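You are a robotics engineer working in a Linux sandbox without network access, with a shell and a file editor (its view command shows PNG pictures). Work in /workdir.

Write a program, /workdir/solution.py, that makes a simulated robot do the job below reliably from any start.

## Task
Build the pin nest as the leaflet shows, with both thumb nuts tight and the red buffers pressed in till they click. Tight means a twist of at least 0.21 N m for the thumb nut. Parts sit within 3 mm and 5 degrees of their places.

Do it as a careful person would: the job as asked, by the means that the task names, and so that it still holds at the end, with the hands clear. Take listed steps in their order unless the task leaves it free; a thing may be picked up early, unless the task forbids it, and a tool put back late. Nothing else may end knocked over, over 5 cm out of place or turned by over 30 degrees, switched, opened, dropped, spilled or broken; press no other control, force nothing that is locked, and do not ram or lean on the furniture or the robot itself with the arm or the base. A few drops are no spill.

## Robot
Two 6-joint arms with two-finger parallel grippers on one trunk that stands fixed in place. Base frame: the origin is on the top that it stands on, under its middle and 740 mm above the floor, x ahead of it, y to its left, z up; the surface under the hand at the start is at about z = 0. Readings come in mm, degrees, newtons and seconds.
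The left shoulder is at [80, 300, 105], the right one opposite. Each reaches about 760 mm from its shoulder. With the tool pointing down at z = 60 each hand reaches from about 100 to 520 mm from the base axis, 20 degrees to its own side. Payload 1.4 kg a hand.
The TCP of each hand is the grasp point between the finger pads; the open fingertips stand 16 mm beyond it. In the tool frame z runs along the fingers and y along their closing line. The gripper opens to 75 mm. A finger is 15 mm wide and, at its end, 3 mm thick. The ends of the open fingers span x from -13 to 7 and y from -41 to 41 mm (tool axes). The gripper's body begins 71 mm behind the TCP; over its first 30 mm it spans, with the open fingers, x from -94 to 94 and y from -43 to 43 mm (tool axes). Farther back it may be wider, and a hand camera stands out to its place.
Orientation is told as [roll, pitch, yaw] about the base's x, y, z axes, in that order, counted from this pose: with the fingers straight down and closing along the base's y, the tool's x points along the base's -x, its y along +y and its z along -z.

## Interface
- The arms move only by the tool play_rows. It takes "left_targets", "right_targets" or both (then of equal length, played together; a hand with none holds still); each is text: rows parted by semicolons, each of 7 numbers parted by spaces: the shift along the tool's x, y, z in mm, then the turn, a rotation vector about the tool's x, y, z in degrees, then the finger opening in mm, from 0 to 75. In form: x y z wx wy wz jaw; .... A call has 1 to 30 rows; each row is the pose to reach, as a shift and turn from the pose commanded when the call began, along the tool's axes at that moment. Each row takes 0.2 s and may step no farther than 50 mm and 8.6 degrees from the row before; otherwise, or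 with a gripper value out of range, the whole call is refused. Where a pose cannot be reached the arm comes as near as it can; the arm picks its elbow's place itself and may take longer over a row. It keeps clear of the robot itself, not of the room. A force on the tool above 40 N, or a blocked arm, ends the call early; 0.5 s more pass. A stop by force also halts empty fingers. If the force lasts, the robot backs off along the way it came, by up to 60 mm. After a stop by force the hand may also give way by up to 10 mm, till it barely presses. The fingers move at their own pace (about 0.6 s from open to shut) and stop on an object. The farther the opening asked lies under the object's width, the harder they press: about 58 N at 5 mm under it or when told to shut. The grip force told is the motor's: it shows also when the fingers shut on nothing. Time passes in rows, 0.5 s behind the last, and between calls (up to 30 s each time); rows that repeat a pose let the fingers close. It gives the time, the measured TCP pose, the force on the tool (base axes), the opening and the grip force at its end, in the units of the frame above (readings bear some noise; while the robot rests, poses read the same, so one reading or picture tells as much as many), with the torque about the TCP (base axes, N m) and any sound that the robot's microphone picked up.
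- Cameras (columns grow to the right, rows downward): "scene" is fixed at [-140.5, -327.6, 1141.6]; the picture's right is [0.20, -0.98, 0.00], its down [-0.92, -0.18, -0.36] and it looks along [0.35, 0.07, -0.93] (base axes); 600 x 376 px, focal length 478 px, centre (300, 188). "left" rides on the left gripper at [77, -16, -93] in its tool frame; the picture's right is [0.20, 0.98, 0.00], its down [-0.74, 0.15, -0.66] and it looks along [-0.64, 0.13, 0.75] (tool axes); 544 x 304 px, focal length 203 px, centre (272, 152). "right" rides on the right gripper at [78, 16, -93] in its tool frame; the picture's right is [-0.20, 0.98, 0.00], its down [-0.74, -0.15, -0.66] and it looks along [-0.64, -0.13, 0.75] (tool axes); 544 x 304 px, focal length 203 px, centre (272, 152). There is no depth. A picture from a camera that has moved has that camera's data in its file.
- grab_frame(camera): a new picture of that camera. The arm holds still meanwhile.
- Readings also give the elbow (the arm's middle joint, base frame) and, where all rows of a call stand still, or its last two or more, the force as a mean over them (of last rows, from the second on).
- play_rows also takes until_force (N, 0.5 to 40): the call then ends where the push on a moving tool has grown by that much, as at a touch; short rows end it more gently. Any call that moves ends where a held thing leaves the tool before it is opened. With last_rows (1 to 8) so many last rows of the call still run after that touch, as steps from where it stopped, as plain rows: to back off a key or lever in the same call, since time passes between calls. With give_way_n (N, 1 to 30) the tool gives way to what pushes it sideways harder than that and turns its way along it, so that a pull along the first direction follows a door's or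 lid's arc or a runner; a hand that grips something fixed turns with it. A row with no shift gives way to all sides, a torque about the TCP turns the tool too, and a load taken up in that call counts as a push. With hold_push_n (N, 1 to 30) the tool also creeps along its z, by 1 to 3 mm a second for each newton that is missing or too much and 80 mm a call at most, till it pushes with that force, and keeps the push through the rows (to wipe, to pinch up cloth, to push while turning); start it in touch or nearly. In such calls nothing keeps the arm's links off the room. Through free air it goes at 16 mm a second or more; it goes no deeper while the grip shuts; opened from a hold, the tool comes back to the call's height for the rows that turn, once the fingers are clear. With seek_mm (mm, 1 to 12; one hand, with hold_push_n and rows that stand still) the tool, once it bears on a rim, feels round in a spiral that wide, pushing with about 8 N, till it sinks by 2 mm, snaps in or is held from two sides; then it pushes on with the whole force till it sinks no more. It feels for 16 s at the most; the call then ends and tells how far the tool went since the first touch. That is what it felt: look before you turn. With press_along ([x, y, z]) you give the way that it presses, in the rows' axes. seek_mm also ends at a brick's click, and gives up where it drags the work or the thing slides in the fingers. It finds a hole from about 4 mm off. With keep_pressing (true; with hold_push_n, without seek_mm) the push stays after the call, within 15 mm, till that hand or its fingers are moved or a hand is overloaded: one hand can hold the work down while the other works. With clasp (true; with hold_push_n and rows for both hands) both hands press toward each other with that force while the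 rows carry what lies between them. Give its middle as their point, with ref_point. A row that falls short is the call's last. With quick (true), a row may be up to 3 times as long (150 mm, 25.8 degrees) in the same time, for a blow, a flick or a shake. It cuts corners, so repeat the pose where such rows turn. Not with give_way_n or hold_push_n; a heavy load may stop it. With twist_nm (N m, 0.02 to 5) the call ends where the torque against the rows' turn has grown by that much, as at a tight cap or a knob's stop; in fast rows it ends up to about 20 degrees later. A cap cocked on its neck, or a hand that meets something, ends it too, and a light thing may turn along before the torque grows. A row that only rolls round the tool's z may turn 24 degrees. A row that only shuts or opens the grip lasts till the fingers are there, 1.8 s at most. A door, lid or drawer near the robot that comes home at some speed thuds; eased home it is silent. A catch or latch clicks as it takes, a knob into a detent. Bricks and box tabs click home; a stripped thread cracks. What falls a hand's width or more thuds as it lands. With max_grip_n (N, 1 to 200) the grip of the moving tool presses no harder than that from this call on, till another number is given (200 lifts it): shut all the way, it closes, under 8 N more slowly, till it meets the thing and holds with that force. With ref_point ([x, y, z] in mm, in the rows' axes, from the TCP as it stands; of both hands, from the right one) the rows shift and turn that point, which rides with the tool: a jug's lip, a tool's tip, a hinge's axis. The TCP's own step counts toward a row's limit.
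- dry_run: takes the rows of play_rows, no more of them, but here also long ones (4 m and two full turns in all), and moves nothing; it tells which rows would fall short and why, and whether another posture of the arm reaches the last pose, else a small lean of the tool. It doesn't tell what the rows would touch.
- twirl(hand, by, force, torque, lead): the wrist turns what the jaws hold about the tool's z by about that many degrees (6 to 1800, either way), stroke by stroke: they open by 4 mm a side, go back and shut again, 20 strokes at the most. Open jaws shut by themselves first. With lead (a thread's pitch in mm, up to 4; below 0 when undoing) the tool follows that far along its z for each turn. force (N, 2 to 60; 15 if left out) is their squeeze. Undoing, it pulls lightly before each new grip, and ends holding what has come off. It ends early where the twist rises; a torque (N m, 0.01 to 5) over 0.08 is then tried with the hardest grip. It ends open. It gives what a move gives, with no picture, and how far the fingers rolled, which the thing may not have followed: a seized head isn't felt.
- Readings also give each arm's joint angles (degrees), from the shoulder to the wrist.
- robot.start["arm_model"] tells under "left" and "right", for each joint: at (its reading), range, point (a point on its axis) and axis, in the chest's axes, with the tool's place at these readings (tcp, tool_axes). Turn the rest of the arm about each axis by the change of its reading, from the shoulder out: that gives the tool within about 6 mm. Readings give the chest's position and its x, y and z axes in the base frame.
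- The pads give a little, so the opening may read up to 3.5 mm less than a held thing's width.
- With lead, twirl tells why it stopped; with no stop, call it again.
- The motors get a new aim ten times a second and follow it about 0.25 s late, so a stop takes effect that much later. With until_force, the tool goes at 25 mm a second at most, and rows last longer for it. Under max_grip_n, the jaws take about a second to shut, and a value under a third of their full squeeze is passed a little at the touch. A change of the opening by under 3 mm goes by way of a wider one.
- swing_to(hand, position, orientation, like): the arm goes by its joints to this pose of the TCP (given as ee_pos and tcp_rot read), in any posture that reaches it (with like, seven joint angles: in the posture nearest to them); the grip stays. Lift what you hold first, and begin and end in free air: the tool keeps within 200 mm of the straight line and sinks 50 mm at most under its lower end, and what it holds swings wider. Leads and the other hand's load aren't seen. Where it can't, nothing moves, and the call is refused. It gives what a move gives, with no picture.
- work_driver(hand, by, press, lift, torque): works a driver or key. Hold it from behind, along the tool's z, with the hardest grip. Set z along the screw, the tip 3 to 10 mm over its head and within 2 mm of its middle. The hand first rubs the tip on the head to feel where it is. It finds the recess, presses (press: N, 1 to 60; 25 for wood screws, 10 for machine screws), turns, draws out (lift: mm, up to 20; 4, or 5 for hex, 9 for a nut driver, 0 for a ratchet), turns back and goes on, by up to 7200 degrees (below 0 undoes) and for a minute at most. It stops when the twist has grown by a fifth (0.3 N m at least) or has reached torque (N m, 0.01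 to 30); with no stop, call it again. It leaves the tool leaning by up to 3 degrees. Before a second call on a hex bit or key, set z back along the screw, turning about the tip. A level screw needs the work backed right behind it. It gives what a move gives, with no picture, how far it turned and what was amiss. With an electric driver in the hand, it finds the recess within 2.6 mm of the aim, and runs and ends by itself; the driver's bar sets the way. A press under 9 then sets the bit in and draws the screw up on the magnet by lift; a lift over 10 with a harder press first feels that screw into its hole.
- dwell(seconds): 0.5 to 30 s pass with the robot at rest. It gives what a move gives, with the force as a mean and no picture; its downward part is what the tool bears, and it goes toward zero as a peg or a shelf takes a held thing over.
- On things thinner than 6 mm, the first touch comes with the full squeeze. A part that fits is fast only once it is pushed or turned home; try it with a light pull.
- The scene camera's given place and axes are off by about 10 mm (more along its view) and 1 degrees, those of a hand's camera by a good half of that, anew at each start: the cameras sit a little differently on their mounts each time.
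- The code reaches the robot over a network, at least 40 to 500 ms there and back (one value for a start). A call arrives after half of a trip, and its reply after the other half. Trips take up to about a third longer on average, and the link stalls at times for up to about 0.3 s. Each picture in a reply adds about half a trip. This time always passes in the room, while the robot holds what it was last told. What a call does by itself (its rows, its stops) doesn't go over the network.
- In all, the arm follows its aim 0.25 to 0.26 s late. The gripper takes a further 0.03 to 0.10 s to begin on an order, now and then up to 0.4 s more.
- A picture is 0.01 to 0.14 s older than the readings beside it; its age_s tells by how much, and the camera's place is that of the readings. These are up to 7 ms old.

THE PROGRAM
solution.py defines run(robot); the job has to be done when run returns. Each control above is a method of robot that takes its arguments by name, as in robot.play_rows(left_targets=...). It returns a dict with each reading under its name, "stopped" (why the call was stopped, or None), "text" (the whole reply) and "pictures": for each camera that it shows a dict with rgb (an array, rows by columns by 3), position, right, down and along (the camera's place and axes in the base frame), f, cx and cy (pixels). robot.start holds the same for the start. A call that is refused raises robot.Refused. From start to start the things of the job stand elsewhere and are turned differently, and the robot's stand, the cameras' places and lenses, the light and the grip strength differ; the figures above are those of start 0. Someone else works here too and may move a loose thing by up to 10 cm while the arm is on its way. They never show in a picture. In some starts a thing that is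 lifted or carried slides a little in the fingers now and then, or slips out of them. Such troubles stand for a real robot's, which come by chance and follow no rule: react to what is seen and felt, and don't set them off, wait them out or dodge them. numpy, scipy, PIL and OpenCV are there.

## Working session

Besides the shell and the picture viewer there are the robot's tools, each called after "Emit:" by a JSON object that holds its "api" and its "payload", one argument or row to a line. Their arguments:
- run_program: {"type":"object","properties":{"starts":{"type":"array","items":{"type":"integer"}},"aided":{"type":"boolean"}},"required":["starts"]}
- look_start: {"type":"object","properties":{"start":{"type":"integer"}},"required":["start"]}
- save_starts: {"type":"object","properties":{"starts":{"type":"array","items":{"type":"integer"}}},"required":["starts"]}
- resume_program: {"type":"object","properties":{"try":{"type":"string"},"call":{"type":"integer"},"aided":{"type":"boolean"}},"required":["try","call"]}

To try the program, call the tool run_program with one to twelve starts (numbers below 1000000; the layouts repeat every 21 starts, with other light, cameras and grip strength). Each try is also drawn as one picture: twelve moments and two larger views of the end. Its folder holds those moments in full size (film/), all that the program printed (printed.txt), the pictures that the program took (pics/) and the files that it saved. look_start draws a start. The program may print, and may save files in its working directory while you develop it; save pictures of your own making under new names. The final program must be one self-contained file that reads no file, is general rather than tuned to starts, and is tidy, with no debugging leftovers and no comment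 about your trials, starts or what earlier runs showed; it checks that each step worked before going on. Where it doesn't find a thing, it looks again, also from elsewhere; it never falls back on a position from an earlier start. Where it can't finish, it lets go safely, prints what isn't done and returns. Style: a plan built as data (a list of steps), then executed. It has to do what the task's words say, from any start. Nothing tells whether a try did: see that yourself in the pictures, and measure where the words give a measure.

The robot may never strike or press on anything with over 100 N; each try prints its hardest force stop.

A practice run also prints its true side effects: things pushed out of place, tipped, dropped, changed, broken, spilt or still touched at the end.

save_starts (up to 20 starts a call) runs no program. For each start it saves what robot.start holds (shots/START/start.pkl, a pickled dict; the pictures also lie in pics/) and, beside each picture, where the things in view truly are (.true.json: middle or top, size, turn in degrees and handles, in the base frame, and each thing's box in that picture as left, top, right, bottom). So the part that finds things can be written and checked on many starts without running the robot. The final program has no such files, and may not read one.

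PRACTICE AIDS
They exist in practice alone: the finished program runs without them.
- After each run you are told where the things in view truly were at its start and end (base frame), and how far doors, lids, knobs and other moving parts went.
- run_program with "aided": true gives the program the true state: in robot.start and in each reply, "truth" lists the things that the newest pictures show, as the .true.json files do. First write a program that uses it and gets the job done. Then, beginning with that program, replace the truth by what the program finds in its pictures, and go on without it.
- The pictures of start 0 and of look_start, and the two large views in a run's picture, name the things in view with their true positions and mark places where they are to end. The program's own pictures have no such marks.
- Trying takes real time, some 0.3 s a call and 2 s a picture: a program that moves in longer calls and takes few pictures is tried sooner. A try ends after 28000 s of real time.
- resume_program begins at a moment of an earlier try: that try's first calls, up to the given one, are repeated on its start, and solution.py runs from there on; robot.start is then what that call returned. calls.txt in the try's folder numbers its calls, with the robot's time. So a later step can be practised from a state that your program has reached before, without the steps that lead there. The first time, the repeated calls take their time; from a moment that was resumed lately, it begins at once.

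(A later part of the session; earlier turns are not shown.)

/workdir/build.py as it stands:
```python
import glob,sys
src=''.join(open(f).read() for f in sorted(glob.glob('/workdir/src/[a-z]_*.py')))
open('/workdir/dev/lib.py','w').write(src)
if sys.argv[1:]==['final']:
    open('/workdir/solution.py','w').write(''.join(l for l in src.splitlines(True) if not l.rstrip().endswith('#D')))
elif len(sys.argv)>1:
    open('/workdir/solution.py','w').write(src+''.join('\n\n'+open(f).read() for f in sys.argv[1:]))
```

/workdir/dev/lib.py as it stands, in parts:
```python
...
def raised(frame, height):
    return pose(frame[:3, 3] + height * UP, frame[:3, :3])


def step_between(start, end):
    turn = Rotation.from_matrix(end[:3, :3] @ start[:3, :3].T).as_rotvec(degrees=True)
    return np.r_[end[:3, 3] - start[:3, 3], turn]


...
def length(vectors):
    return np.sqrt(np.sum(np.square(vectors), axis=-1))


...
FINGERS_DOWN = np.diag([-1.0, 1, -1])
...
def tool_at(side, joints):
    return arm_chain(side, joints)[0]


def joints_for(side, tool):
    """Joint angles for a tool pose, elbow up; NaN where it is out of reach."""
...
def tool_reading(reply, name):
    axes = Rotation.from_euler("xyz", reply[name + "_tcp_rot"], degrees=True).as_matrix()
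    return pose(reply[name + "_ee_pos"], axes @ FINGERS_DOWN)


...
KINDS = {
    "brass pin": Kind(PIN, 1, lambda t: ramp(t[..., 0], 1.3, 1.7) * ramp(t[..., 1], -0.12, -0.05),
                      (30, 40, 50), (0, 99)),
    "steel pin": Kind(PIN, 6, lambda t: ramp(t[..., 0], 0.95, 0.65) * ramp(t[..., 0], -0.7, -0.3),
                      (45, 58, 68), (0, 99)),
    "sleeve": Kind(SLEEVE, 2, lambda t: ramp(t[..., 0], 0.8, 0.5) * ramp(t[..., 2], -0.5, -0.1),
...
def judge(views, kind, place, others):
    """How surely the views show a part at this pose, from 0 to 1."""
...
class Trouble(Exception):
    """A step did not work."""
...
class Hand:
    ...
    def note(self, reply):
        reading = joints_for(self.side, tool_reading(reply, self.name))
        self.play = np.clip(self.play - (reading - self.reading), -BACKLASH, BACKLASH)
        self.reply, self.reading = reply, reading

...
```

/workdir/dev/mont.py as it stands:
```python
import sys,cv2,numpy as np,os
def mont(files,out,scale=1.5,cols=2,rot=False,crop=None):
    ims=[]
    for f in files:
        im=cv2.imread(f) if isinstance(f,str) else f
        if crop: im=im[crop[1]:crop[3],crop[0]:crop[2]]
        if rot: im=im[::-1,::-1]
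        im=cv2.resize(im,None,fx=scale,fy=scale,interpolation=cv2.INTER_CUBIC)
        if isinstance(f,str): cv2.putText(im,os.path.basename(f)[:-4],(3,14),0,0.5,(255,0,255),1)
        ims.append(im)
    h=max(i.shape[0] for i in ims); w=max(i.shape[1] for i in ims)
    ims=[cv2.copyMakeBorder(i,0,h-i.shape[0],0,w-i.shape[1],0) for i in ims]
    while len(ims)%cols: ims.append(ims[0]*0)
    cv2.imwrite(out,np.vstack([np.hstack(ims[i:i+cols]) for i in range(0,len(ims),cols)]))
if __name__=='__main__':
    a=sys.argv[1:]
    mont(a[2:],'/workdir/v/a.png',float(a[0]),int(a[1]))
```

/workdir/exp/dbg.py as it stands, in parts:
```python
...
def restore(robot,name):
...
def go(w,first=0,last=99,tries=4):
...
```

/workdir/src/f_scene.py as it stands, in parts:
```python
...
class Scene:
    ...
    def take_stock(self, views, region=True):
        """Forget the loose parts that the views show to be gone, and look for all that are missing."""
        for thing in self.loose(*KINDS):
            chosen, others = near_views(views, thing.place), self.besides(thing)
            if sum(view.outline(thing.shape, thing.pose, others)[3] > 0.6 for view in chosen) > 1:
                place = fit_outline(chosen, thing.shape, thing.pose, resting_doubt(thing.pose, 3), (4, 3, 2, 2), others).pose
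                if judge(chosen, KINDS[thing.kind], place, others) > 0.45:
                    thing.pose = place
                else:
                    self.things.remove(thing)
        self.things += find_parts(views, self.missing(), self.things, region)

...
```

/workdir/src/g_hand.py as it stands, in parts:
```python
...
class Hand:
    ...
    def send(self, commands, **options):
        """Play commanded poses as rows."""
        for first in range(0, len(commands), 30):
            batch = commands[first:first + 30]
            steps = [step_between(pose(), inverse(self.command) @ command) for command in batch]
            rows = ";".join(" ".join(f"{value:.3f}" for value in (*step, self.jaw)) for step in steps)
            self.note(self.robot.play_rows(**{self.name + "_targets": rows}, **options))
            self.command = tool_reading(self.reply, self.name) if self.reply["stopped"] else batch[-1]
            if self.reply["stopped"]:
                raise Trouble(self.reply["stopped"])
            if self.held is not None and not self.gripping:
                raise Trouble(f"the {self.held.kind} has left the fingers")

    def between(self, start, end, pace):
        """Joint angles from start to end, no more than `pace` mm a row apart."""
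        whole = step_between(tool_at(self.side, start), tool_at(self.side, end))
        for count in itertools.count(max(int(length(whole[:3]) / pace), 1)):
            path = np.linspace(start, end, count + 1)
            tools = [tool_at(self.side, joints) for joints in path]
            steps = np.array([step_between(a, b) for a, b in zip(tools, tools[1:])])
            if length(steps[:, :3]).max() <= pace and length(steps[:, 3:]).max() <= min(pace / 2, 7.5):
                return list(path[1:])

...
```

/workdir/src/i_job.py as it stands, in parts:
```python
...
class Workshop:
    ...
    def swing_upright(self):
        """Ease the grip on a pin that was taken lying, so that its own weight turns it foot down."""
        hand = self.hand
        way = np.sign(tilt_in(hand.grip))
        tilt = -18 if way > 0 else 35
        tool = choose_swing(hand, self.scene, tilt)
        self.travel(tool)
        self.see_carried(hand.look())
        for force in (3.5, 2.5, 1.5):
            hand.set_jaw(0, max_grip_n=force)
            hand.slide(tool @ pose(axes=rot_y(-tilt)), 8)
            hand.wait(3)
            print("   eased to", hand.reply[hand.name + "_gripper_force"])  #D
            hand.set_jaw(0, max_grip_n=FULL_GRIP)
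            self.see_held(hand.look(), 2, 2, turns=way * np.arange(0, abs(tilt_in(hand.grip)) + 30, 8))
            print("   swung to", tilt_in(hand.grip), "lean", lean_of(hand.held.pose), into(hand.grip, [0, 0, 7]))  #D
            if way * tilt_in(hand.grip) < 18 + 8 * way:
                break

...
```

Emit:
{"api": "run_program", "payload": {
  "starts": [1,5],
  "aided": true
}}

```text
start 1: the program ran to its end; ended at 300 s after 167 calls; force stops 0; side effects: nest pin is still touched; picture: runs/021_start1/film.png
truly, at the start (base frame, mm): brass datum pin middle [438.0, 91.0, 35.0], turned 149.0 degrees; steel nest pin middle [118.0, 458.0, 16.0], turned 77.0 degrees; steel nest pin middle [386.0, 397.0, 35.0], turned 125.0 degrees; steel nest pin middle [283.0, 511.0, 16.0], turned 134.0 degrees; steel nest pin middle [513.0, 461.0, 35.0], turned -92.0 degrees; steel nest pin middle [419.0, 221.0, 35.0], turned -15.0 degrees; steel nest pin middle [422.0, 161.0, 35.0], turned -87.0 degrees; keeper plate middle [400.0, -147.0, 20.0], turned -83.0 degrees; spacer sleeve middle [200.0, 93.0, 6.0], turned -18.0 degrees; spacer sleeve middle [231.0, -85.0, 6.0], turned -160.0 degrees; thumb nut middle [228.0, -347.0, 8.0], turned -68.0 degrees; push-in buffer middle [86.0, -96.0, 15.0], turned 108.0 degrees; thumb nut middle [196.0, 149.0, 8.0], turned 92.0 degrees; push-in buffer middle [464.0, 30.0, 15.0], turned -109.0 degrees; plate rest middle [400.0, -147.0, 8.0], turned -83.0 degrees; buffer holder middle [245.0, -235.0, 8.0], turned -90.0 degrees
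truly, at the end (base frame, mm): brass datum pin middle [310.0, 100.0, 41.0], turned 119.0 degrees; steel nest pin middle [154.0, 545.0, 29.0], turned -3.0 degrees; steel nest pin middle [310.0, 142.0, 41.0], turned 19.0 degrees; steel nest pin middle [283.0, 511.0, 16.0], turned 134.0 degrees; steel nest pin middle [513.0, 461.0, 35.0], turned -92.0 degrees; steel nest pin middle [346.0, 121.0, 41.0], turned -1.0 degrees; steel nest pin middle [346.0, 79.0, 41.0], turned -133.0 degrees; keeper plate middle [400.0, -147.0, 20.0], turned -83.0 degrees; spacer sleeve middle [200.0, 93.0, 6.0], turned -18.0 degrees; spacer sleeve middle [231.0, -85.0, 6.0], turned -160.0 degrees; thumb nut middle [228.0, -347.0, 8.0], turned -68.0 degrees; push-in buffer middle [86.0, -96.0, 15.0], turned 108.0 degrees; thumb nut middle [196.0, 149.0, 8.0], turned 92.0 degrees; push-in buffer middle [464.0, 30.0, 15.0], turned -109.0 degrees; red light module middle [250.0, 565.0, 15.0], turned -90.0 degrees; red light module middle [250.0, 615.0, 15.0], turned -90.0 degrees
 score 0.61 seen 0.70 moved [-0.12  0.35 -0.03  0.34  0.17 -0.  ]
   #44 base score 0.88 seen 0.33 moved [ 0.67  1.9   0.87 -0.25 -0.12 -0.15]
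   foot from entry [1.18 0.73 2.29] [ 0.44 -0.62]
   trim [-0.01 -0.36] [-0.71  0.52 -0.6   0.67]
   trim [0.07 0.25] [-0.71  0.52 -0.47  0.72]
   trim [ 0.05 -0.05] [-0.71  0.52 -0.48  0.69]
   landed [ 0.    0.29 -9.37]
   #45 held score 0.53 seen 0.70 moved [ 0.16  0.12 -0.02  0.19 -0.11 -0.04]
   #46 base score 0.89 seen 0.33 moved [ 1.64  2.97  0.72 -0.17 -0.16 -0.05]
   foot from entry [-0.02  0.01 -9.31] [ 1.69 -1.49]
   lowered [ -0.72  -0.73 -11.79] left joints allow a turn about the tool's z of: [100.0, -140.0]
   #47 base score 0.86 seen 0.38 moved [ 1.45  1.43  0.49 -0.23 -0.21 -0.05]
   #48 seated score 0.67 seen 0.83 moved [-0.04 -0.    0.54 -0.06  0.25 -0.  ]
saved s4.pkl at call 142

== steel pin 4 try 0 t 250.4 call 142
   chose 66.23347173496512 left [116.85 459.42  15.05] lean 99.75753277365233 tilt 99.75753277365233
   #49 part score 0.69 seen 1.00 moved [ 2.27 -0.02  0.28  0.1   0.68  0.75]
   settle [0.39 3.   1.19] [ 0.37  0.08 -0.41 -0.17  0.25  0.44]
   #50 part score 0.54 seen 1.00 moved [-0.02 -0.19 -0.35  0.15  0.67 -0.5 ]
   trim [-1.48  0.65] [-0.71  0.52 -0.48  0.69]
   trim [-0.04 -0.15] [-0.82  0.48 -0.48  0.68]
   off by [-0.79 -0.82 -1.01]
   width 26.5 56.9
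   #51 held score 0.59 seen 0.83 moved [-1.52  0.8   0.42 -0.02  0.24  0.87]
   grip [46.07  0.   -3.26] 99.16499005550406
   #52 held score 0.81 seen 0.84 moved [ 0.4   0.39  1.16 -2.17  0.36  0.71]
   eased to 5.9
   #53 held score 0.30 seen 0.64 moved [  2.05  19.19  14.22 -32.38   5.82   0.06]
TROUBLE the steel pin is not in the fingers as it was
saved x5_0.pkl at call 158

== steel pin 4 try 1 t 280.9 call 158
   relay 99 69.1441790301248 [157.38 560.94  18.65]
   #54 held score 0.44 seen 0.89 moved [  2.45   0.75 -21.02  14.1   -2.61   0.48]
TROUBLE the steel pin is not in the fingers as it was
saved x5_1.pkl at call 161

== steel pin 4 try 2 t 287.1 call 161
   relay 99 69.1441790301248 [157.38 560.94  18.65]
   #55 held score 0.42 seen 0.89 moved [  2.88   0.28 -20.09  13.5   -2.53   0.69]
TROUBLE the steel pin is not in the fingers as it was
saved x5_2.pkl at call 164

== steel pin 4 try 3 t 293.4 call 164
   relay 99 69.1441790301248 [157.38 560.94  18.65]
   #56 held score 0.45 seen 0.89 moved [  2.51   1.3  -21.23  14.44  -2.75   0.42]
TROUBLE the steel pin is not in the fingers as it was
saved x5_3.pkl at call 167

start 5: the program ran to its end; ended at 544 s after 280 calls; force stops 0; side effects: none; picture: runs/021_start5/film.png
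truly, at the start (base frame, mm): brass datum pin middle [295.0, 349.0, 35.0], turned 60.0 degrees; steel nest pin middle [271.0, 97.0, 35.0], turned 6.0 degrees; steel nest pin middle [376.0, 134.0, 35.0], turned 162.0 degrees; steel nest pin middle [396.0, 5.0, 35.0], turned -62.0 degrees; steel nest pin middle [92.0, 177.0, 35.0], turned -139.0 degrees; steel nest pin middle [380.0, -140.0, 35.0], turned -80.0 degrees; steel nest pin middle [126.0, -33.0, 35.0], turned -6.0 degrees; keeper plate middle [347.0, -304.0, 20.0], turned -87.0 degrees; spacer sleeve middle [141.0, 72.0, 6.0], turned 20.0 degrees; spacer sleeve middle [190.0, -191.0, 6.0], turned 25.0 degrees; thumb nut middle [185.0, -253.0, 8.0], turned -165.0 degrees; push-in buffer middle [157.0, -142.0, 15.0], turned -164.0 degrees; thumb nut middle [133.0, -193.0, 8.0], turned 149.0 degrees; push-in buffer middle [92.0, -83.0, 15.0], turned 138.0 degrees; plate rest middle [347.0, -304.0, 8.0], turned -87.0 degrees; red light module middle [300.0, 415.0, 15.0], turned -90.0 degrees
truly, at the end (base frame, mm): brass datum pin middle [260.0, -50.0, 41.0], turned -15.0 degrees; steel nest pin middle [296.0, -29.0, 41.0], turned -18.0 degrees; steel nest pin middle [437.0, 299.0, 35.0], turned -177.0 degrees; steel nest pin middle [296.0, -71.0, 41.0], turned -49.0 degrees; steel nest pin middle [92.0, 177.0, 35.0], turned -138.0 degrees; steel nest pin middle [383.0, -76.0, 16.0], turned 53.0 degrees; steel nest pin middle [260.0, -9.0, 41.0], turned 25.0 degrees; keeper plate middle [347.0, -304.0, 20.0], turned -87.0 degrees; spacer sleeve middle [141.0, 72.0, 6.0], turned 20.0 degrees; spacer sleeve middle [190.0, -191.0, 6.0], turned 25.0 degrees; thumb nut middle [185.0, -253.0, 8.0], turned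 -165.0 degrees; push-in buffer middle [157.0, -142.0, 15.0], turned -164.0 degrees; thumb nut middle [133.0, -193.0, 8.0], turned 149.0 degrees; push-in buffer middle [92.0, -83.0, 15.0], turned 138.0 degrees; pin holder middle [250.0, 210.0, 9.0], turned -90.0 degrees; buffer holder middle [195.0, -385.0, 8.0], turned -90.0 degrees
0
   #56 held score 0.71 seen 0.82 moved [ 1.73 -0.07  0.36  0.98 -1.16 -0.31]
   grip [ 7.59  1.81 54.02] 12.831668749300084
   #57 held score 0.81 seen 0.80 moved [-0.1  -0.35  1.08 -1.42 -0.72  0.01]
   #58 base score 0.82 seen 0.43 moved [ 1.61  1.15 -0.87 -0.03 -0.03  0.28]
   foot from entry [-8.14  4.66 74.86] [-2.37  1.74]
   settle [ 7.85 -9.7   4.66] [-0.18  1.26 -3.08  0.36 -0.1  -0.57]
   settle [ 2.6  -4.39  0.49] [-0.17  0.94 -1.61  0.36 -0.15  0.99]
   settle [ 2.15 -1.79 -0.82] [-0.15  0.71 -0.96  0.26 -0.15 -0.34]
   #59 held score 0.71 seen 0.80 moved [-0.33  0.06  0.09  0.03  0.14  0.02]
   #60 base score 0.89 seen 0.33 moved [-0.74  0.68 -0.73 -0.02  0.2   0.21]
   foot from entry [0.65 3.56 4.75] [ 0.04 -0.23]
   trim [-0.7  -0.67] [-0.31  2.01 -0.8   1.8 ]
   trim [ 0.23 -0.04] [ 0.08  2.16 -0.82  1.79]
   trim [ 0.05 -0.04] [ 0.2   2.49 -0.82  1.79]
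   landed [  0.06   0.6  -11.62]
   #61 held score 0.58 seen 0.80 moved [-0.2  -0.19  0.08 -0.33  0.11  0.06]
   #62 base score 0.90 seen 0.35 moved [-0.19  2.06 -1.17  0.16  0.24  0.34]
   foot from entry [ -0.79  -0.06 -10.87] [0.8  0.18]
   lowered [ -1.07  -1.03 -10.44] left joints allow a turn about the tool's z of: [120.0, -120.0]
   #63 base score 0.86 seen 0.38 moved [-1.36  0.46 -1.66  0.05  0.19  0.28]
   #64 seated score 0.71 seen 0.77 moved [-0.18 -0.19  1.47 -0.62 -0.32  0.  ]
saved s4.pkl at call 265

== steel pin 4 try 0 t 516.3 call 265
   chose 32.32715219309477 left [ 86.9  177.89  36.09] lean 0.12304896384711252 tilt 10.0
   #65 part score 0.73 seen 0.89 moved [-0.68  0.08  0.59 -0.09  0.07 -0.  ]
   settle [ -3.6  -29.83 -24.78] [  3.41   2.84   4.35 -11.14  -1.23   3.81]
   settle [ -3.78 -29.39 -24.5 ] [  3.42   2.84   4.3  -10.98  -1.23   3.81]
   settle [ -3.71 -29.36 -24.43] [  3.44   2.84   4.28 -10.96  -1.2    3.81]
   #66 part score 0.70 seen 0.81 moved [-0.07  0.32  0.12 -0.12 -0.02  0.01]
   trim [-8.86 -4.48] [-0.97  2.04 -1.99  1.34]
   trim [-0.07 -3.39] [-1.36  1.89 -1.6   1.49]
   off by [ 9.24 45.69 35.75]
   width 0.0 37.3
TROUBLE the fingers missed the steel pin
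saved x5_0.pkl at call 277

== steel pin 4 try 1 t 539.9 call 277
TROUBLE the left hand cannot go there in a straight line
saved x5_1.pkl at call 278

== steel pin 4 try 2 t 541.4 call 278
TROUBLE the left hand cannot go there in a straight line
saved x5_2.pkl at call 279

== steel pin 4 try 3 t 542.4 call 279
TROUBLE the left hand cannot go there in a straight line
saved x5_3.pkl at call 280
```

```bash
cd /workdir && grep -v -E "^   (trim|#.*base)" runs/021_start5/printed.txt | cut -c1-150 | head -150
```

```text
saved s0.pkl at call 52
base [253. -50.   9.]; keeper [ 340. -304.   20.]; holder [245. 210.   9.]; stud [ 253. -145.   33.]; stud [254.  45.  33.]; plate rest [ 340. -304.  
== brass pin try 0 t 94.0 call 52
   chose 17.875846826530918 left [291.06 349.23  35.63] lean 0.34763708421966927 tilt 10.0
   #1 part score 0.76 seen 1.00 moved [-1.31  2.1  -0.37  0.13 -0.06  0.01]
   settle [0.24 3.49 1.1 ] [-0.31 -0.29 -0.   -0.15  0.58 -0.48]
   #2 part score 0.72 seen 1.00 moved [ 1.39 -0.04 -0.83 -0.01  0.   -0.01]
   off by [-0.17 -0.48 -0.81]
   width 26.9 49.9
   #3 held score 0.68 seen 0.66 moved [-0.05  0.6  -0.3  -0.25  0.1   0.04]
   grip [ 5.16  0.29 42.65] 8.75040536525753
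   #4 held score 0.73 seen 0.66 moved [-0.11  0.   -0.64  0.63  0.7   0.06]
   foot from entry [-6.11 -4.7  60.89] [ 1.06 -0.96]
   settle [ 4.91 -0.23  5.11] [-0.34 -0.52 -0.37  0.05  0.37 -0.67]
   settle [ 1.99 -1.54  4.84] [-0.28 -0.5  -0.36  0.07 -0.21  0.08]
   settle [ 0.22 -0.58  1.4 ] [-0.04 -0.12 -0.14  0.07 -0.08  0.08]
   #6 held score 0.71 seen 0.67 moved [-0.51  0.2  -0.08  0.47  0.69  0.08]
   foot from entry [1.82 3.31 4.25] [ 0.69 -0.6 ]
   landed [ 0.02 -0.47 -7.87]
   #8 held score 0.66 seen 0.66 moved [ 0.35 -0.49 -0.22 -0.44 -0.36 -0.02]
   foot from entry [ 0.14 -0.97 -7.57] [ 1.61 -0.46]
   lowered [ -0.62  -2.39 -13.07] left joints allow a turn about the tool's z of: [120.0, -120.0]
   #11 seated score 0.77 seen 1.00 moved [-0.3  -0.38  0.85 -0.11  0.42 -0.  ]
saved s1.pkl at call 76

== steel pin 1 try 0 t 156.8 call 76
   chose 17.06000556054512 right [119.69 -31.76  36.48] lean 0.18342415794738326 tilt 5.267393746215009e-17
   #12 part score 0.72 seen 1.00 moved [-1.29 -0.35  0.95  0.06  0.43  0.  ]
   settle [ 1.3  -0.09  1.3 ] [-0.11 -0.17 -0.12  0.15  0.15 -0.4 ]
   #13 part score 0.63 seen 1.00 moved [ 0.03 -0.04 -0.16 -0.04  0.03 -0.  ]
   off by [ 0.22  0.34 -1.02]
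   width 26.6 50.1
   #14 held score 0.60 seen 0.63 moved [ 0.13 -0.07 -0.11 -0.12  0.06 -0.  ]
   grip [-0.33  0.28 42.48] -0.95309883228811
   #15 held score 0.75 seen 0.63 moved [ 0.15  0.88 -0.9  -0.14 -0.08 -0.  ]
   foot from entry [ 4.76  1.01 64.37] [-0.52 -0.42]
   settle [-0.77  0.83 -1.26] [-0.02  0.27 -0.12 -0.06 -0.26  0.5 ]
   #17 held score 0.68 seen 0.63 moved [-0.35 -0.24 -0.1  -0.31  0.28 -0.  ]
   foot from entry [-0.25 -0.51  6.86] [0.1  0.48]
   landed [-0.22 -0.83 -9.75]
   #19 held score 0.58 seen 0.64 moved [-0.08  1.31  0.21  1.23  0.08 -0.02]
   foot from entry [ -0.75   1.37 -10.11] [1.28 1.06]
   lowered [  0.55   2.24 -12.53] right joints allow a turn about the tool's z of: [170.0, -70.0]
   #22 seated score 0.69 seen 0.95 moved [ 0.05 -0.04 -0.22 -0.76  0.14  0.  ]
saved s2.pkl at call 96

== steel pin 2 try 0 t 198.6 call 96
   chose 19.452747131882113 right [ 373.55 -140.78   35.33] lean 0.29544081887092183 tilt 10.0
   #23 part score 0.77 seen 1.00 moved [-2.03  3.41  0.77 -0.05  0.02  0.01]
   settle [2.37 1.5  0.3 ] [-0.02 -0.04 -0.03 -0.6  -0.01  0.4 ]
   #24 part score 0.63 seen 1.00 moved [ 1.44 -1.18 -0.56  0.06 -0.1  -0.03]
   off by [0.39 0.02 0.79]
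   width 26.9 50.0
   #25 held score 0.63 seen 0.70 moved [ 0.18 -0.35 -0.09 -0.08 -0.18  0.03]
   grip [ 6.56  0.04 43.72] 9.126138901480749
TROUBLE stopped in row 8 (right hand): the held thing left the tool; the commanded pose is now the measured one
saved x3_0.pkl at call 106

== steel pin 2 try 1 t 220.6 call 106
saved d1_search.pkl at call 117
   searched [341.51 -92.96 160.79] 3 missing {}
saved r3_1.pkl at call 117
   chose 21.240184337958084 left [370.46 133.6   35.11] lean 0.213952348203248 tilt 10.0
   #26 part score 0.81 seen 1.00 moved [-0.25  2.88  0.52  0.06 -0.07  0.01]
   settle [-2.04 -1.09 -0.4 ] [ 0.3  -0.4   0.63 -0.37 -0.09 -0.21]
   #27 part score 0.73 seen 1.00 moved [ 0.28 -0.18 -0.96 -0.05 -0.12 -0.  ]
   off by [ 1.38  0.05 -1.43]
   width 26.9 50.6
   #28 held score 0.67 seen 0.65 moved [ 0.66 -0.98  0.16 -1.44 -0.01  0.16]
   grip [ 5.43 -0.06 41.16] 7.8551332737483115
TROUBLE stopped in row 8 (left hand): the held thing left the tool; the commanded pose is now the measured one
saved x3_1.pkl at call 127

== steel pin 2 try 2 t 261.1 call 127
saved d2_search.pkl at call 138
   searched [359.77  87.63 151.78] 3 missing {}
saved r3_2.pkl at call 138
   chose 20.98729613399083 right [264.39  97.44  33.34] lean 0.35229827794739954 tilt 10.0
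   #29 part score 0.57 seen 1.00 moved [ 0.6  -0.7   2.29 -0.16 -0.03 -0.  ]
   settle [8.1  4.85 6.38] [-0.43  1.09 -3.28  1.22  1.23  2.64]
   settle [7.24 4.24 4.59] [-0.43  1.14 -2.96  1.09  0.98  2.31]
   settle [5.52 5.28 2.63] [-0.33  1.14 -2.52  0.61  0.48  2.  ]
   #30 part score 0.58 seen 1.00 moved [-2.73  1.27 -0.31 -0.2  -0.08  0.07]
   off by [-2.49 -7.49 -0.69]
   width 26.9 50.1
   #31 held score 0.62 seen 0.59 moved [ 0.8   0.36  0.04 -1.28  0.14  0.02]
   grip [-1.31 -0.89 43.65] 12.032275540866008
   #32 held score 0.75 seen 0.61 moved [-0.13  0.48 -1.53 -1.63  2.38 -0.22]
   foot from entry [ 7.07 -9.14 61.91] [2.99 2.63]
   settle [0.18 6.01 1.88] [ 0.79 -0.24 -0.02 -0.86  0.68  1.87]
   settle [0.76 5.26 1.78] [ 0.64 -0.24 -0.   -0.84  0.68  1.87]
   settle [-0.62  2.39  1.11] [ 0.21 -0.23  0.08 -0.32  0.1   1.4 ]
   #34 held score 0.55 seen 0.61 moved [ 0.3   0.45 -0.04  0.52 -0.33 -0.01]
   foot from entry [-0.63 -0.16  4.18] [-0.22 -0.12]
   landed [  0.86   0.78 -13.68]
   #36 held score 0.53 seen 0.61 moved [-0.52 -0.42 -0.13 -0.44  0.49 -0.04]
   foot from entry [  0.46   0.75 -13.62] [1.56 1.67]
   lowered [  0.94   0.43 -13.39] right joints allow a turn about the tool's z of: [130.0, -110.0]
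   #39 seated score 0.60 seen 0.75 moved [-0.07  0.17  1.52  0.59 -0.25  0.  ]
saved s3.pkl at call 165

== steel pin 3 try 0 t 329.9 call 165
   chose 20.621901787109888 left [385.01 132.09  32.39] lean 0.4351329120671703 tilt 9.999999999999998
   #40 part score 0.75 seen 1.00 moved [-0.18  1.48  2.06  0.04  0.03  0.  ]
   settle [-2.13  1.14 -5.73] [ 0.08  0.95 -0.    0.43  0.71  2.09]
   settle [-2.01  1.09 -5.62] [ 0.08  0.95 -0.03  0.43  0.7   2.07]
   settle [-2.23 -0.42 -4.72] [ 0.07  0.82 -0.04  0.34  0.    1.29]
   #41 part score 0.72 seen 1.00 moved [ 0.32 -1.14 -0.64 -0.02 -0.04 -0.02]
   off by [0.33 0.15 1.39]
   width 26.9 50.3
   #42 held score 0.72 seen 0.68 moved [ 0.51  0.22  0.16 -0.14 -0.    0.02]
   grip [ 6.22  0.68 44.31] 9.24866441100129
   #43 held score 0.75 seen 0.69 moved [-0.06 -0.08  0.67 -0.75 -0.47 -0.02]
   foot from entry [-13.63   1.46  74.4 ] [-1.28  1.4 ]
   settle [ 3.47 -1.42 -1.  ] [-0.4   2.08 -3.2   2.02 -0.22  0.04]
   settle [ 3.57 -0.9  -4.2 ] [-0.4   2.04 -2.4   1.3  -0.11  0.14]
   settle [ 3.51 -1.79 -3.56] [-0.33  2.04 -2.55  1.3  -0.09  0.21]
   #45 held score 0.64 seen 0.75 moved [-3.39  7.9   0.59 12.71  5.48 -0.06]
   foot from entry [-4.42 10.75 10.85] [  4.79 -11.81]
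   landed [-1.12  1.62 -2.09]
   #47 held score 0.56 seen 0.75 moved [-1.18  2.02  0.82  2.92  1.82  0.33]
   foot from entry [-1.9   3.52 -0.55] [  5.86 -12.65]
   settle [ 2.91 -5.1  -3.43] [ 0.24  1.22 -0.88 -0.54  0.56  0.54]
   settle [ 1.41 -3.63 -1.9 ] [-0.17  0.92 -0.83 -0.09 -0.42  0.52]
   settle [-0.87 -0.61 -3.06] [ 0.32  0.5  -0.11 -0.02  0.43  0.19]
   #49 held score 0.43 seen 0.74 moved [ 0.8  -2.16  0.48 -2.8  -1.24 -0.03]
TROUBLE the steel pin is not in the fingers as it was
saved x4_0.pkl at call 197

== steel pin 3 try 1 t 384.1 call 197
   relay 0 26.429612156142607 [427.45 299.53  43.58]
   #50 held score 0.73 seen 0.75 moved [-1.7   0.1   0.6   0.08  1.67 -0.08]
   settle [-8.89  1.51  0.24] [ 0.4  -2.02  2.39 -0.55  1.45  0.2 ]
   settle [-8.79  1.49  0.24] [ 0.4  -2.    2.36 -0.55  1.44  0.2 ]
   settle [-8.22  1.8   0.05] [ 0.2  -1.65  1.9  -0.15  1.11  0.2 ]
   #51 part score 0.72 seen 0.95 moved [-1.57 -0.7  -0.07  0.03 -0.11 -0.  ]
saved d3_search.pkl at call 217
   searched [287.63 -64.77  67.22] 3 missing {}
saved r4_1.pkl at call 217
   chose 20.448299624389925 left [431.1  298.27  34.93] lean 0.11207176905187019 tilt 10.000000000000002
   #52 part score 0.74 seen 1.00 moved [ 0.72 -1.63  0.4   0.12  0.08 -0.01]
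   settle [-0.74  2.53 13.35] [-0.22 -2.93  1.09 -0.39  0.65  1.05]
   settle [-3.83 -1.16 -0.15] [ 0.13 -0.76  1.12 -0.28 -0.14 -0.07]
   settle [-2.87  0.83 -1.11] [-0.18 -0.21  0.55  0.05 -0.14 -0.07]
   #53 part score 0.71 seen 1.00 moved [-0.67  1.69 -0.72  0.07 -0.08  0.03]
   off by [  7.4   -0.22 -10.82]
   width 34.9 50.0
TROUBLE the fingers missed the steel pin
saved x4_1.pkl at call 227
```

```bash
cd /workdir && grep -E "^==|TROUBLE|chose|search|swept" runs/021_start1/printed.txt | cut -c1-150; python3 dev/mont.py 0.6 2 runs/021_start1/t05[1-4]*.jpg
```

```text
== brass pin try 0 t 84.1 call 52
   chose 17.907086404465055 left [435.52  91.14  35.43] lean 0.13861968818275758 tilt 10.000000000000002
== steel pin 1 try 0 t 143.4 call 72
   chose 19.261238194194355 left [384.72 397.01  35.71] lean 0.18750556085770623 tilt -6.1394274473177605e-18
== steel pin 2 try 0 t 178.0 call 93
   chose 18.20275781641761 left [416.68 221.57  35.28] lean 0.10684341695458319 tilt 10.0
== steel pin 3 try 0 t 207.7 call 112
   chose 17.970727917876896 left [419.89 161.19  35.68] lean 0.09896007577807446 tilt 10.0
== steel pin 4 try 0 t 250.4 call 142
   chose 66.23347173496512 left [116.85 459.42  15.05] lean 99.75753277365233 tilt 99.75753277365233
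TROUBLE the steel pin is not in the fingers as it was
== steel pin 4 try 1 t 280.9 call 158
TROUBLE the steel pin is not in the fingers as it was
== steel pin 4 try 2 t 287.1 call 161
TROUBLE the steel pin is not in the fingers as it was
== steel pin 4 try 3 t 293.4 call 164
TROUBLE the steel pin is not in the fingers as it was
```

View /workdir/v/a.png

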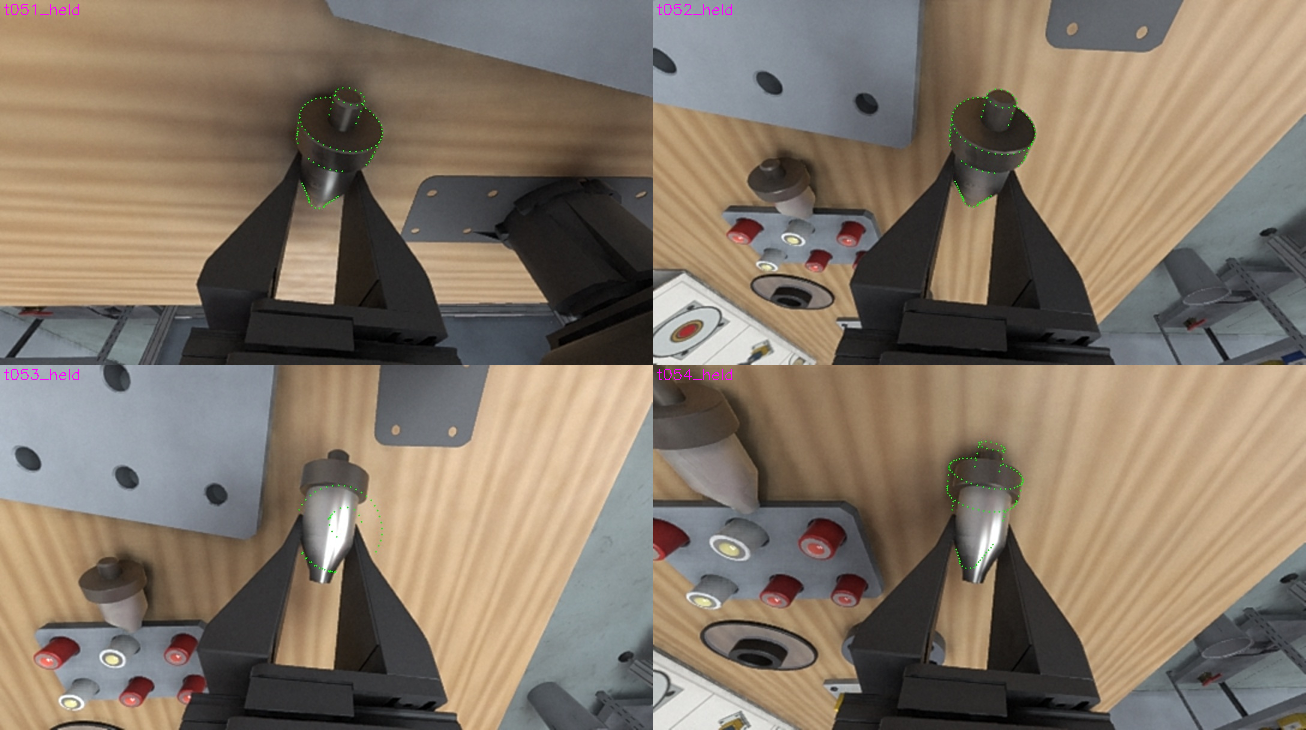

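```bash
cd /workdir && sed -i 's/turns=way \* np.arange/turns=-way * np.arange/' src/i_job.py && cat > exp/e9.py <<'EOF'
def probe(hand):
    q=joints_for(hand.side,hand.command);e=[]
    for s in (1,-1):
        hand.run([q+3*s*np.array([1,-.6,.6,1,1,1])],10,rest=4);e.append(joints_for(hand.side,hand.command)-hand.reading)
    hand.run([q],10);print('mid',(e[0]+e[1])/2,'half',(e[0]-e[1])/2)
def run(robot):
    w=restore(robot,'021_start5/x3_0.pkl');hand=w.hand;hand.held=None
    print(robot.start['text'])
    hand.jaw=40
    probe(hand)
    goal=tool_at(hand.side,hand.reading)
    ang=Rotation.from_matrix(goal[:3,:3]@FINGERS_DOWN).as_euler('xyz',degrees=True)
    r=w.robot.swing_to(hand=hand.name,position=goal[:3,3].tolist(),orientation=ang.tolist());print(r['text'])
    hand.note(r);hand.command=goal
    probe(hand)
    goal=raised(tool_at(hand.side,hand.reading),-20)
    ang=Rotation.from_matrix(goal[:3,:3]@FINGERS_DOWN).as_euler('xyz',degrees=True)
    r=w.robot.swing_to(hand=hand.name,position=goal[:3,3].tolist(),orientation=ang.tolist());print(r['text'])
    hand.note(r);hand.command=goal
    probe(hand)
EOF
python3 build.py exp/dbg.py exp/e9.py
```

```text
(no output)
```

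Emit:
{"api": "resume_program", "payload": {
  "try": "021_start5",
  "call": 106,
  "aided": true
}}

```text
start 5: the program ran to its end; ended at 242 s after 11 calls; force stops 0; side effects: none; picture: runs/022_start5/film.png
truly, at the start (base frame, mm): brass datum pin middle [295.0, 349.0, 35.0], turned 60.0 degrees; steel nest pin middle [271.0, 97.0, 35.0], turned 6.0 degrees; steel nest pin middle [376.0, 134.0, 35.0], turned 162.0 degrees; steel nest pin middle [396.0, 5.0, 35.0], turned -62.0 degrees; steel nest pin middle [92.0, 177.0, 35.0], turned -139.0 degrees; steel nest pin middle [380.0, -140.0, 35.0], turned -80.0 degrees; steel nest pin middle [126.0, -33.0, 35.0], turned -6.0 degrees; keeper plate middle [347.0, -304.0, 20.0], turned -87.0 degrees; spacer sleeve middle [141.0, 72.0, 6.0], turned 20.0 degrees; spacer sleeve middle [190.0, -191.0, 6.0], turned 25.0 degrees; thumb nut middle [185.0, -253.0, 8.0], turned -165.0 degrees; push-in buffer middle [157.0, -142.0, 15.0], turned -164.0 degrees; thumb nut middle [133.0, -193.0, 8.0], turned 149.0 degrees; push-in buffer middle [92.0, -83.0, 15.0], turned 138.0 degrees; plate rest middle [347.0, -304.0, 8.0], turned -87.0 degrees; red light module middle [300.0, 415.0, 15.0], turned -90.0 degrees
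truly, at the end (base frame, mm): brass datum pin middle [260.0, -50.0, 41.0], turned -16.0 degrees; steel nest pin middle [271.0, 97.0, 35.0], turned 6.0 degrees; steel nest pin middle [376.0, 134.0, 35.0], turned 162.0 degrees; steel nest pin middle [396.0, 5.0, 35.0], turned -62.0 degrees; steel nest pin middle [92.0, 177.0, 35.0], turned -139.0 degrees; steel nest pin middle [383.0, -76.0, 16.0], turned 53.0 degrees; steel nest pin middle [260.0, -9.0, 41.0], turned 25.0 degrees; keeper plate middle [347.0, -304.0, 20.0], turned -87.0 degrees; spacer sleeve middle [141.0, 72.0, 6.0], turned 20.0 degrees; spacer sleeve middle [190.0, -191.0, 6.0], turned 25.0 degrees; thumb nut middle [185.0, -253.0, 8.0], turned -165.0 degrees; push-in buffer middle [157.0, -142.0, 15.0], turned -164.0 degrees; thumb nut middle [133.0, -193.0, 8.0], turned 149.0 degrees; push-in buffer middle [92.0, -83.0, 15.0], turned 138.0 degrees; nest base middle [260.0, -50.0, 24.0], turned -90.0 degrees; white light module middle [250.0, 415.0, 15.0], turned -90.0 degrees
time: 220.6
left_ee_pos: [276.3, 384.2, 198.1]
left_tcp_rot: [1.2, -18.2, 20.0]
left_force: [-0.2, -0.3, 0.0]
left_ft_torque: [-0.02, 0.01, 0.03]
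left_gripper_width: 33.9
left_gripper_force: 0.0
left_joint angles: [-20.4, -13.4, 0.0, 99.1, 76.1, 91.0, -0.4]
left_elbow: [20.9, 285.9, 361.8]
right_ee_pos: [347.2, -92.1, 161.7]
right_tcp_rot: [1.9, -10.7, 20.3]
right_force: [2.9, -0.5, 3.4]
right_ft_torque: [0.09, 0.11, -0.08]
right_gripper_width: 0.0
right_gripper_force: 34.5
right_joint angles: [34.5, 18.5, 0.0, 73.7, 76.9, 90.7, 14.0]
right_elbow: [146.0, -241.1, 354.9]
right joints allow a turn about the tool's z of: [110.0, -130.0]
chest position: [0.0, -0.1, 105.2]
chest axes: [[1.0, 0.0001, 0.0], [-0.0001, 1.0, 0.0], [0.0, 0.0, 1.0]]
stopped in row 8 (right hand): the held thing left the tool; the commanded pose is now the measured one
mid [ 0.4  -0.   -1.22  0.83  0.73  3.8 ] half [ 0.46 -0.72  0.23  0.98  0.47  0.83]
time: 228.0
left_ee_pos: [276.3, 384.3, 198.1]
left_tcp_rot: [1.2, -18.2, 20.0]
left_force: [-0.2, 0.0, 1.0]
left_ft_torque: [0.0, 0.0, 0.03]
left_gripper_width: 33.9
left_gripper_force: 0.2
left_joint angles: [-20.4, -13.4, 0.0, 99.1, 76.1, 91.0, -0.4]
left_elbow: [20.9, 286.1, 362.2]
right_ee_pos: [352.9, -90.6, 153.2]
right_tcp_rot: [2.3, -10.6, 24.2]
right_force: [0.6, 0.1, -0.4]
right_ft_torque: [-0.01, -0.01, -0.01]
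right_gripper_width: 40.0
right_gripper_force: 0.0
right_joint angles: [34.2, 19.6, 0.0, 74.3, 75.2, 89.5, 9.8]
right_elbow: [150.0, -239.0, 354.0]
chest position: [0.0, -0.1, 105.2]
chest axes: [[1.0, 0.0, 0.0], [0.0, 1.0, 0.0], [0.0, 0.0, 1.0]]
mid [ 0.07 -0.24 -0.07 -0.06  0.03 -0.01] half [ 0.26 -1.04  0.63  0.4   0.56  0.37]
time: 235.5
left_ee_pos: [276.3, 384.3, 198.1]
left_tcp_rot: [1.2, -18.2, 20.0]
left_force: [0.8, -0.3, -0.6]
left_ft_torque: [0.02, -0.04, 0.02]
left_gripper_width: 33.9
left_gripper_force: 0.0
left_joint angles: [-20.4, -13.4, 0.0, 99.1, 76.1, 91.0, -0.4]
left_elbow: [20.9, 286.1, 362.2]
right_ee_pos: [355.1, -88.5, 130.9]
right_tcp_rot: [2.9, -9.7, 24.5]
right_force: [3.6, 3.2, 3.0]
right_ft_torque: [-0.06, 0.03, 0.02]
right_gripper_width: 40.0
right_gripper_force: 0.1
right_joint angles: [33.9, 20.5, 0.0, 78.1, 71.3, 88.7, 9.2]
right_elbow: [152.9, -237.0, 351.9]
chest position: [0.0, -0.1, 105.2]
chest axes: [[1.0, 0.0, 0.0], [0.0, 1.0, 0.0], [0.0, 0.0, 1.0]]
mid [ 0.09 -0.12 -0.29 -0.01  0.   -0.14] half [ 0.23 -1.18  0.76  0.6   0.53  0.51]
```

```bash
cd /workdir && python3 - <<'EOF'
s=open('src/g_hand.py').read()
s=s.replace('''            self.command = tool_reading(self.reply, self.name) if self.reply["stopped"] else batch[-1]
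            if self.reply["stopped"]:
                raise Trouble(self.reply["stopped"])
''','''            self.command, stopped = batch[-1], self.reply["stopped"]
            if stopped:
                self.take_over()
                raise Trouble(stopped)
''')
s=s.replace('''    def between(self''','''    def take_over(self):
        """After a move that the robot has ended by itself, command the present pose so that the command is known again."""
        self.command = tool_reading(self.reply, self.name)
        angles = Rotation.from_matrix(self.command[:3, :3] @ FINGERS_DOWN).as_euler("xyz", degrees=True)
        self.note(self.robot.swing_to(hand=self.name, position=self.command[:3, 3].tolist(), orientation=angles.tolist()))

    def between(self''')
open('src/g_hand.py','w').write(s)
EOF
grep -v -E "^   (#.*base)" runs/021_start1/printed.txt | cut -c1-150 | sed -n '/steel pin 3 try 0/,/steel pin 4 try 0/p'; sed -n '/steel pin 3 try 2/,/steel pin 4 try 0/p' runs/021_start5/printed.txt | cut -c1-150 | head -20
```

```text
== steel pin 3 try 0 t 207.7 call 112
   chose 17.970727917876896 left [419.89 161.19  35.68] lean 0.09896007577807446 tilt 10.0
   #34 part score 0.77 seen 1.00 moved [-0.86 -2.1   1.25 -0.21 -0.   -0.01]
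   settle [ 0.02 -2.77 -0.42] [ 0.3  -0.04  0.16 -0.42 -0.28 -0.32]
   #35 part score 0.69 seen 1.00 moved [-0.04  0.43 -1.29 -0.04 -0.    0.01]
   trim [-0.48 -0.85] [-0.69  0.53 -0.78  0.65]
   trim [0.06 0.31] [-0.71  0.52 -0.58  0.72]
   off by [ 0.82 -0.07  1.79]
   width 26.6 56.7
   #36 held score 0.65 seen 0.71 moved [ 0.3   0.13  0.16 -0.24  0.44  0.05]
   grip [ 6.59  0.46 44.43] 9.513540295758272
   #37 held score 0.80 seen 0.71 moved [-0.18  0.    0.51 -0.51 -0.36 -0.01]
   foot from entry [-0.28 -0.2  65.74] [-0.43  0.49]
   settle [ 0.87  0.97 -1.35] [-0.14  0.46 -0.31  0.22  0.13  0.04]
   #39 held score 0.64 seen 0.70 moved [-0.15 -0.23  0.01 -0.22  0.18  0.04]
   foot from entry [ 0.34 -1.22  5.55] [-0.04  0.48]
   trim [-0.04  0.2 ] [-0.71  0.52 -0.59  0.69]
   trim [0.12 0.17] [-0.71  0.52 -0.61  0.63]
   trim [0.11 0.17] [-0.71  0.52 -0.57  0.74]
   trim [0.08 0.17] [-0.71  0.52 -0.53  0.86]
   landed [ 0.24 -0.1   0.73]
   #41 held score 0.61 seen 0.70 moved [ 0.17 -0.11  0.08 -0.18 -0.18 -0.01]
   foot from entry [1.44 2.05 0.62] [ 0.21 -0.69]
   settle [-0.26  1.11  0.91] [-0.14 -0.55  0.54 -0.28 -0.05 -0.05]
   #43 held score 0.61 seen 0.70 moved [-0.12  0.35 -0.03  0.34  0.17 -0.  ]
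   foot from entry [1.18 0.73 2.29] [ 0.44 -0.62]
   trim [-0.01 -0.36] [-0.71  0.52 -0.6   0.67]
   trim [0.07 0.25] [-0.71  0.52 -0.47  0.72]
   trim [ 0.05 -0.05] [-0.71  0.52 -0.48  0.69]
   landed [ 0.    0.29 -9.37]
   #45 held score 0.53 seen 0.70 moved [ 0.16  0.12 -0.02  0.19 -0.11 -0.04]
   foot from entry [-0.02  0.01 -9.31] [ 1.69 -1.49]
   lowered [ -0.72  -0.73 -11.79] left joints allow a turn about the tool's z of: [100.0, -140.0]
   #48 seated score 0.67 seen 0.83 moved [-0.04 -0.    0.54 -0.06  0.25 -0.  ]
saved s4.pkl at call 142

== steel pin 4 try 0 t 250.4 call 142
== steel pin 3 try 2 t 448.1 call 227
saved d4_search.pkl at call 238
   searched [438.84 297.79  32.52] 3 missing {}
saved r4_2.pkl at call 238
   chose 22.39829262821624 left [392.39   6.42  31.46] lean 0.3131525182414336 tilt 10.0
   #54 part score 0.67 seen 1.00 moved [-0.68  1.58  2.61  0.12  0.12 -0.  ]
   settle [ 7.03 -4.94 11.99] [-0.43  0.15 -3.04  1.19 -0.53  0.62]
   settle [ 0.8  -1.89  5.35] [-0.04 -0.38 -0.6   0.32 -0.39 -0.11]
   settle [ -1.49   2.23 -19.14] [-0.04  1.92  1.13 -0.91  0.01 -0.11]
   #55 part score 0.58 seen 1.00 moved [-2.58 -2.3  -0.98  0.08 -0.05 -0.07]
   trim [-1.78 -1.34] [-0.35  1.71 -0.55  1.9 ]
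   trim [ 0.17 -0.22] [-0.44  1.67 -0.67  1.85]
   off by [-1.69  1.   11.87]
   width 26.9 50.0
   #56 held score 0.71 seen 0.82 moved [ 1.73 -0.07  0.36  0.98 -1.16 -0.31]
   grip [ 7.59  1.81 54.02] 12.831668749300084
   #57 held score 0.81 seen 0.80 moved [-0.1  -0.35  1.08 -1.42 -0.72  0.01]
   #58 base score 0.82 seen 0.43 moved [ 1.61  1.15 -0.87 -0.03 -0.03  0.28]
   foot from entry [-8.14  4.66 74.86] [-2.37  1.74]
   settle [ 7.85 -9.7   4.66] [-0.18  1.26 -3.08  0.36 -0.1  -0.57]
```

```bash
cd /workdir && python3 - <<'EOF'
s=open('src/f_scene.py').read()
s=s.replace('''                if judge(chosen, KINDS[thing.kind], place, others) > 0.45:
                    thing.pose = place
                else:
                    self.things.remove(thing)''','''                if judge(chosen, KINDS[thing.kind], place, others) < 0.45 or length(step_between(thing.pose, place)[:2]) > 5:
                    self.things.remove(thing)''')
open('src/f_scene.py','w').write(s)
EOF
cat > exp/e10.py <<'EOF'
def run(robot):
    w=restore(robot,'021_start1/s4.pkl');go(w,4)
EOF
python3 build.py exp/dbg.py exp/e10.py
cat > dev/log.sh <<'EOF'
#!/bin/bash
grep -v -E "^   (trim|settle|#.*base)" /workdir/runs/$1/printed.txt | cut -c1-${2:-140} | sed 's/ joints allow a turn.*//'
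EOF
chmod +x dev/log.sh
```

```text
(no output)
```

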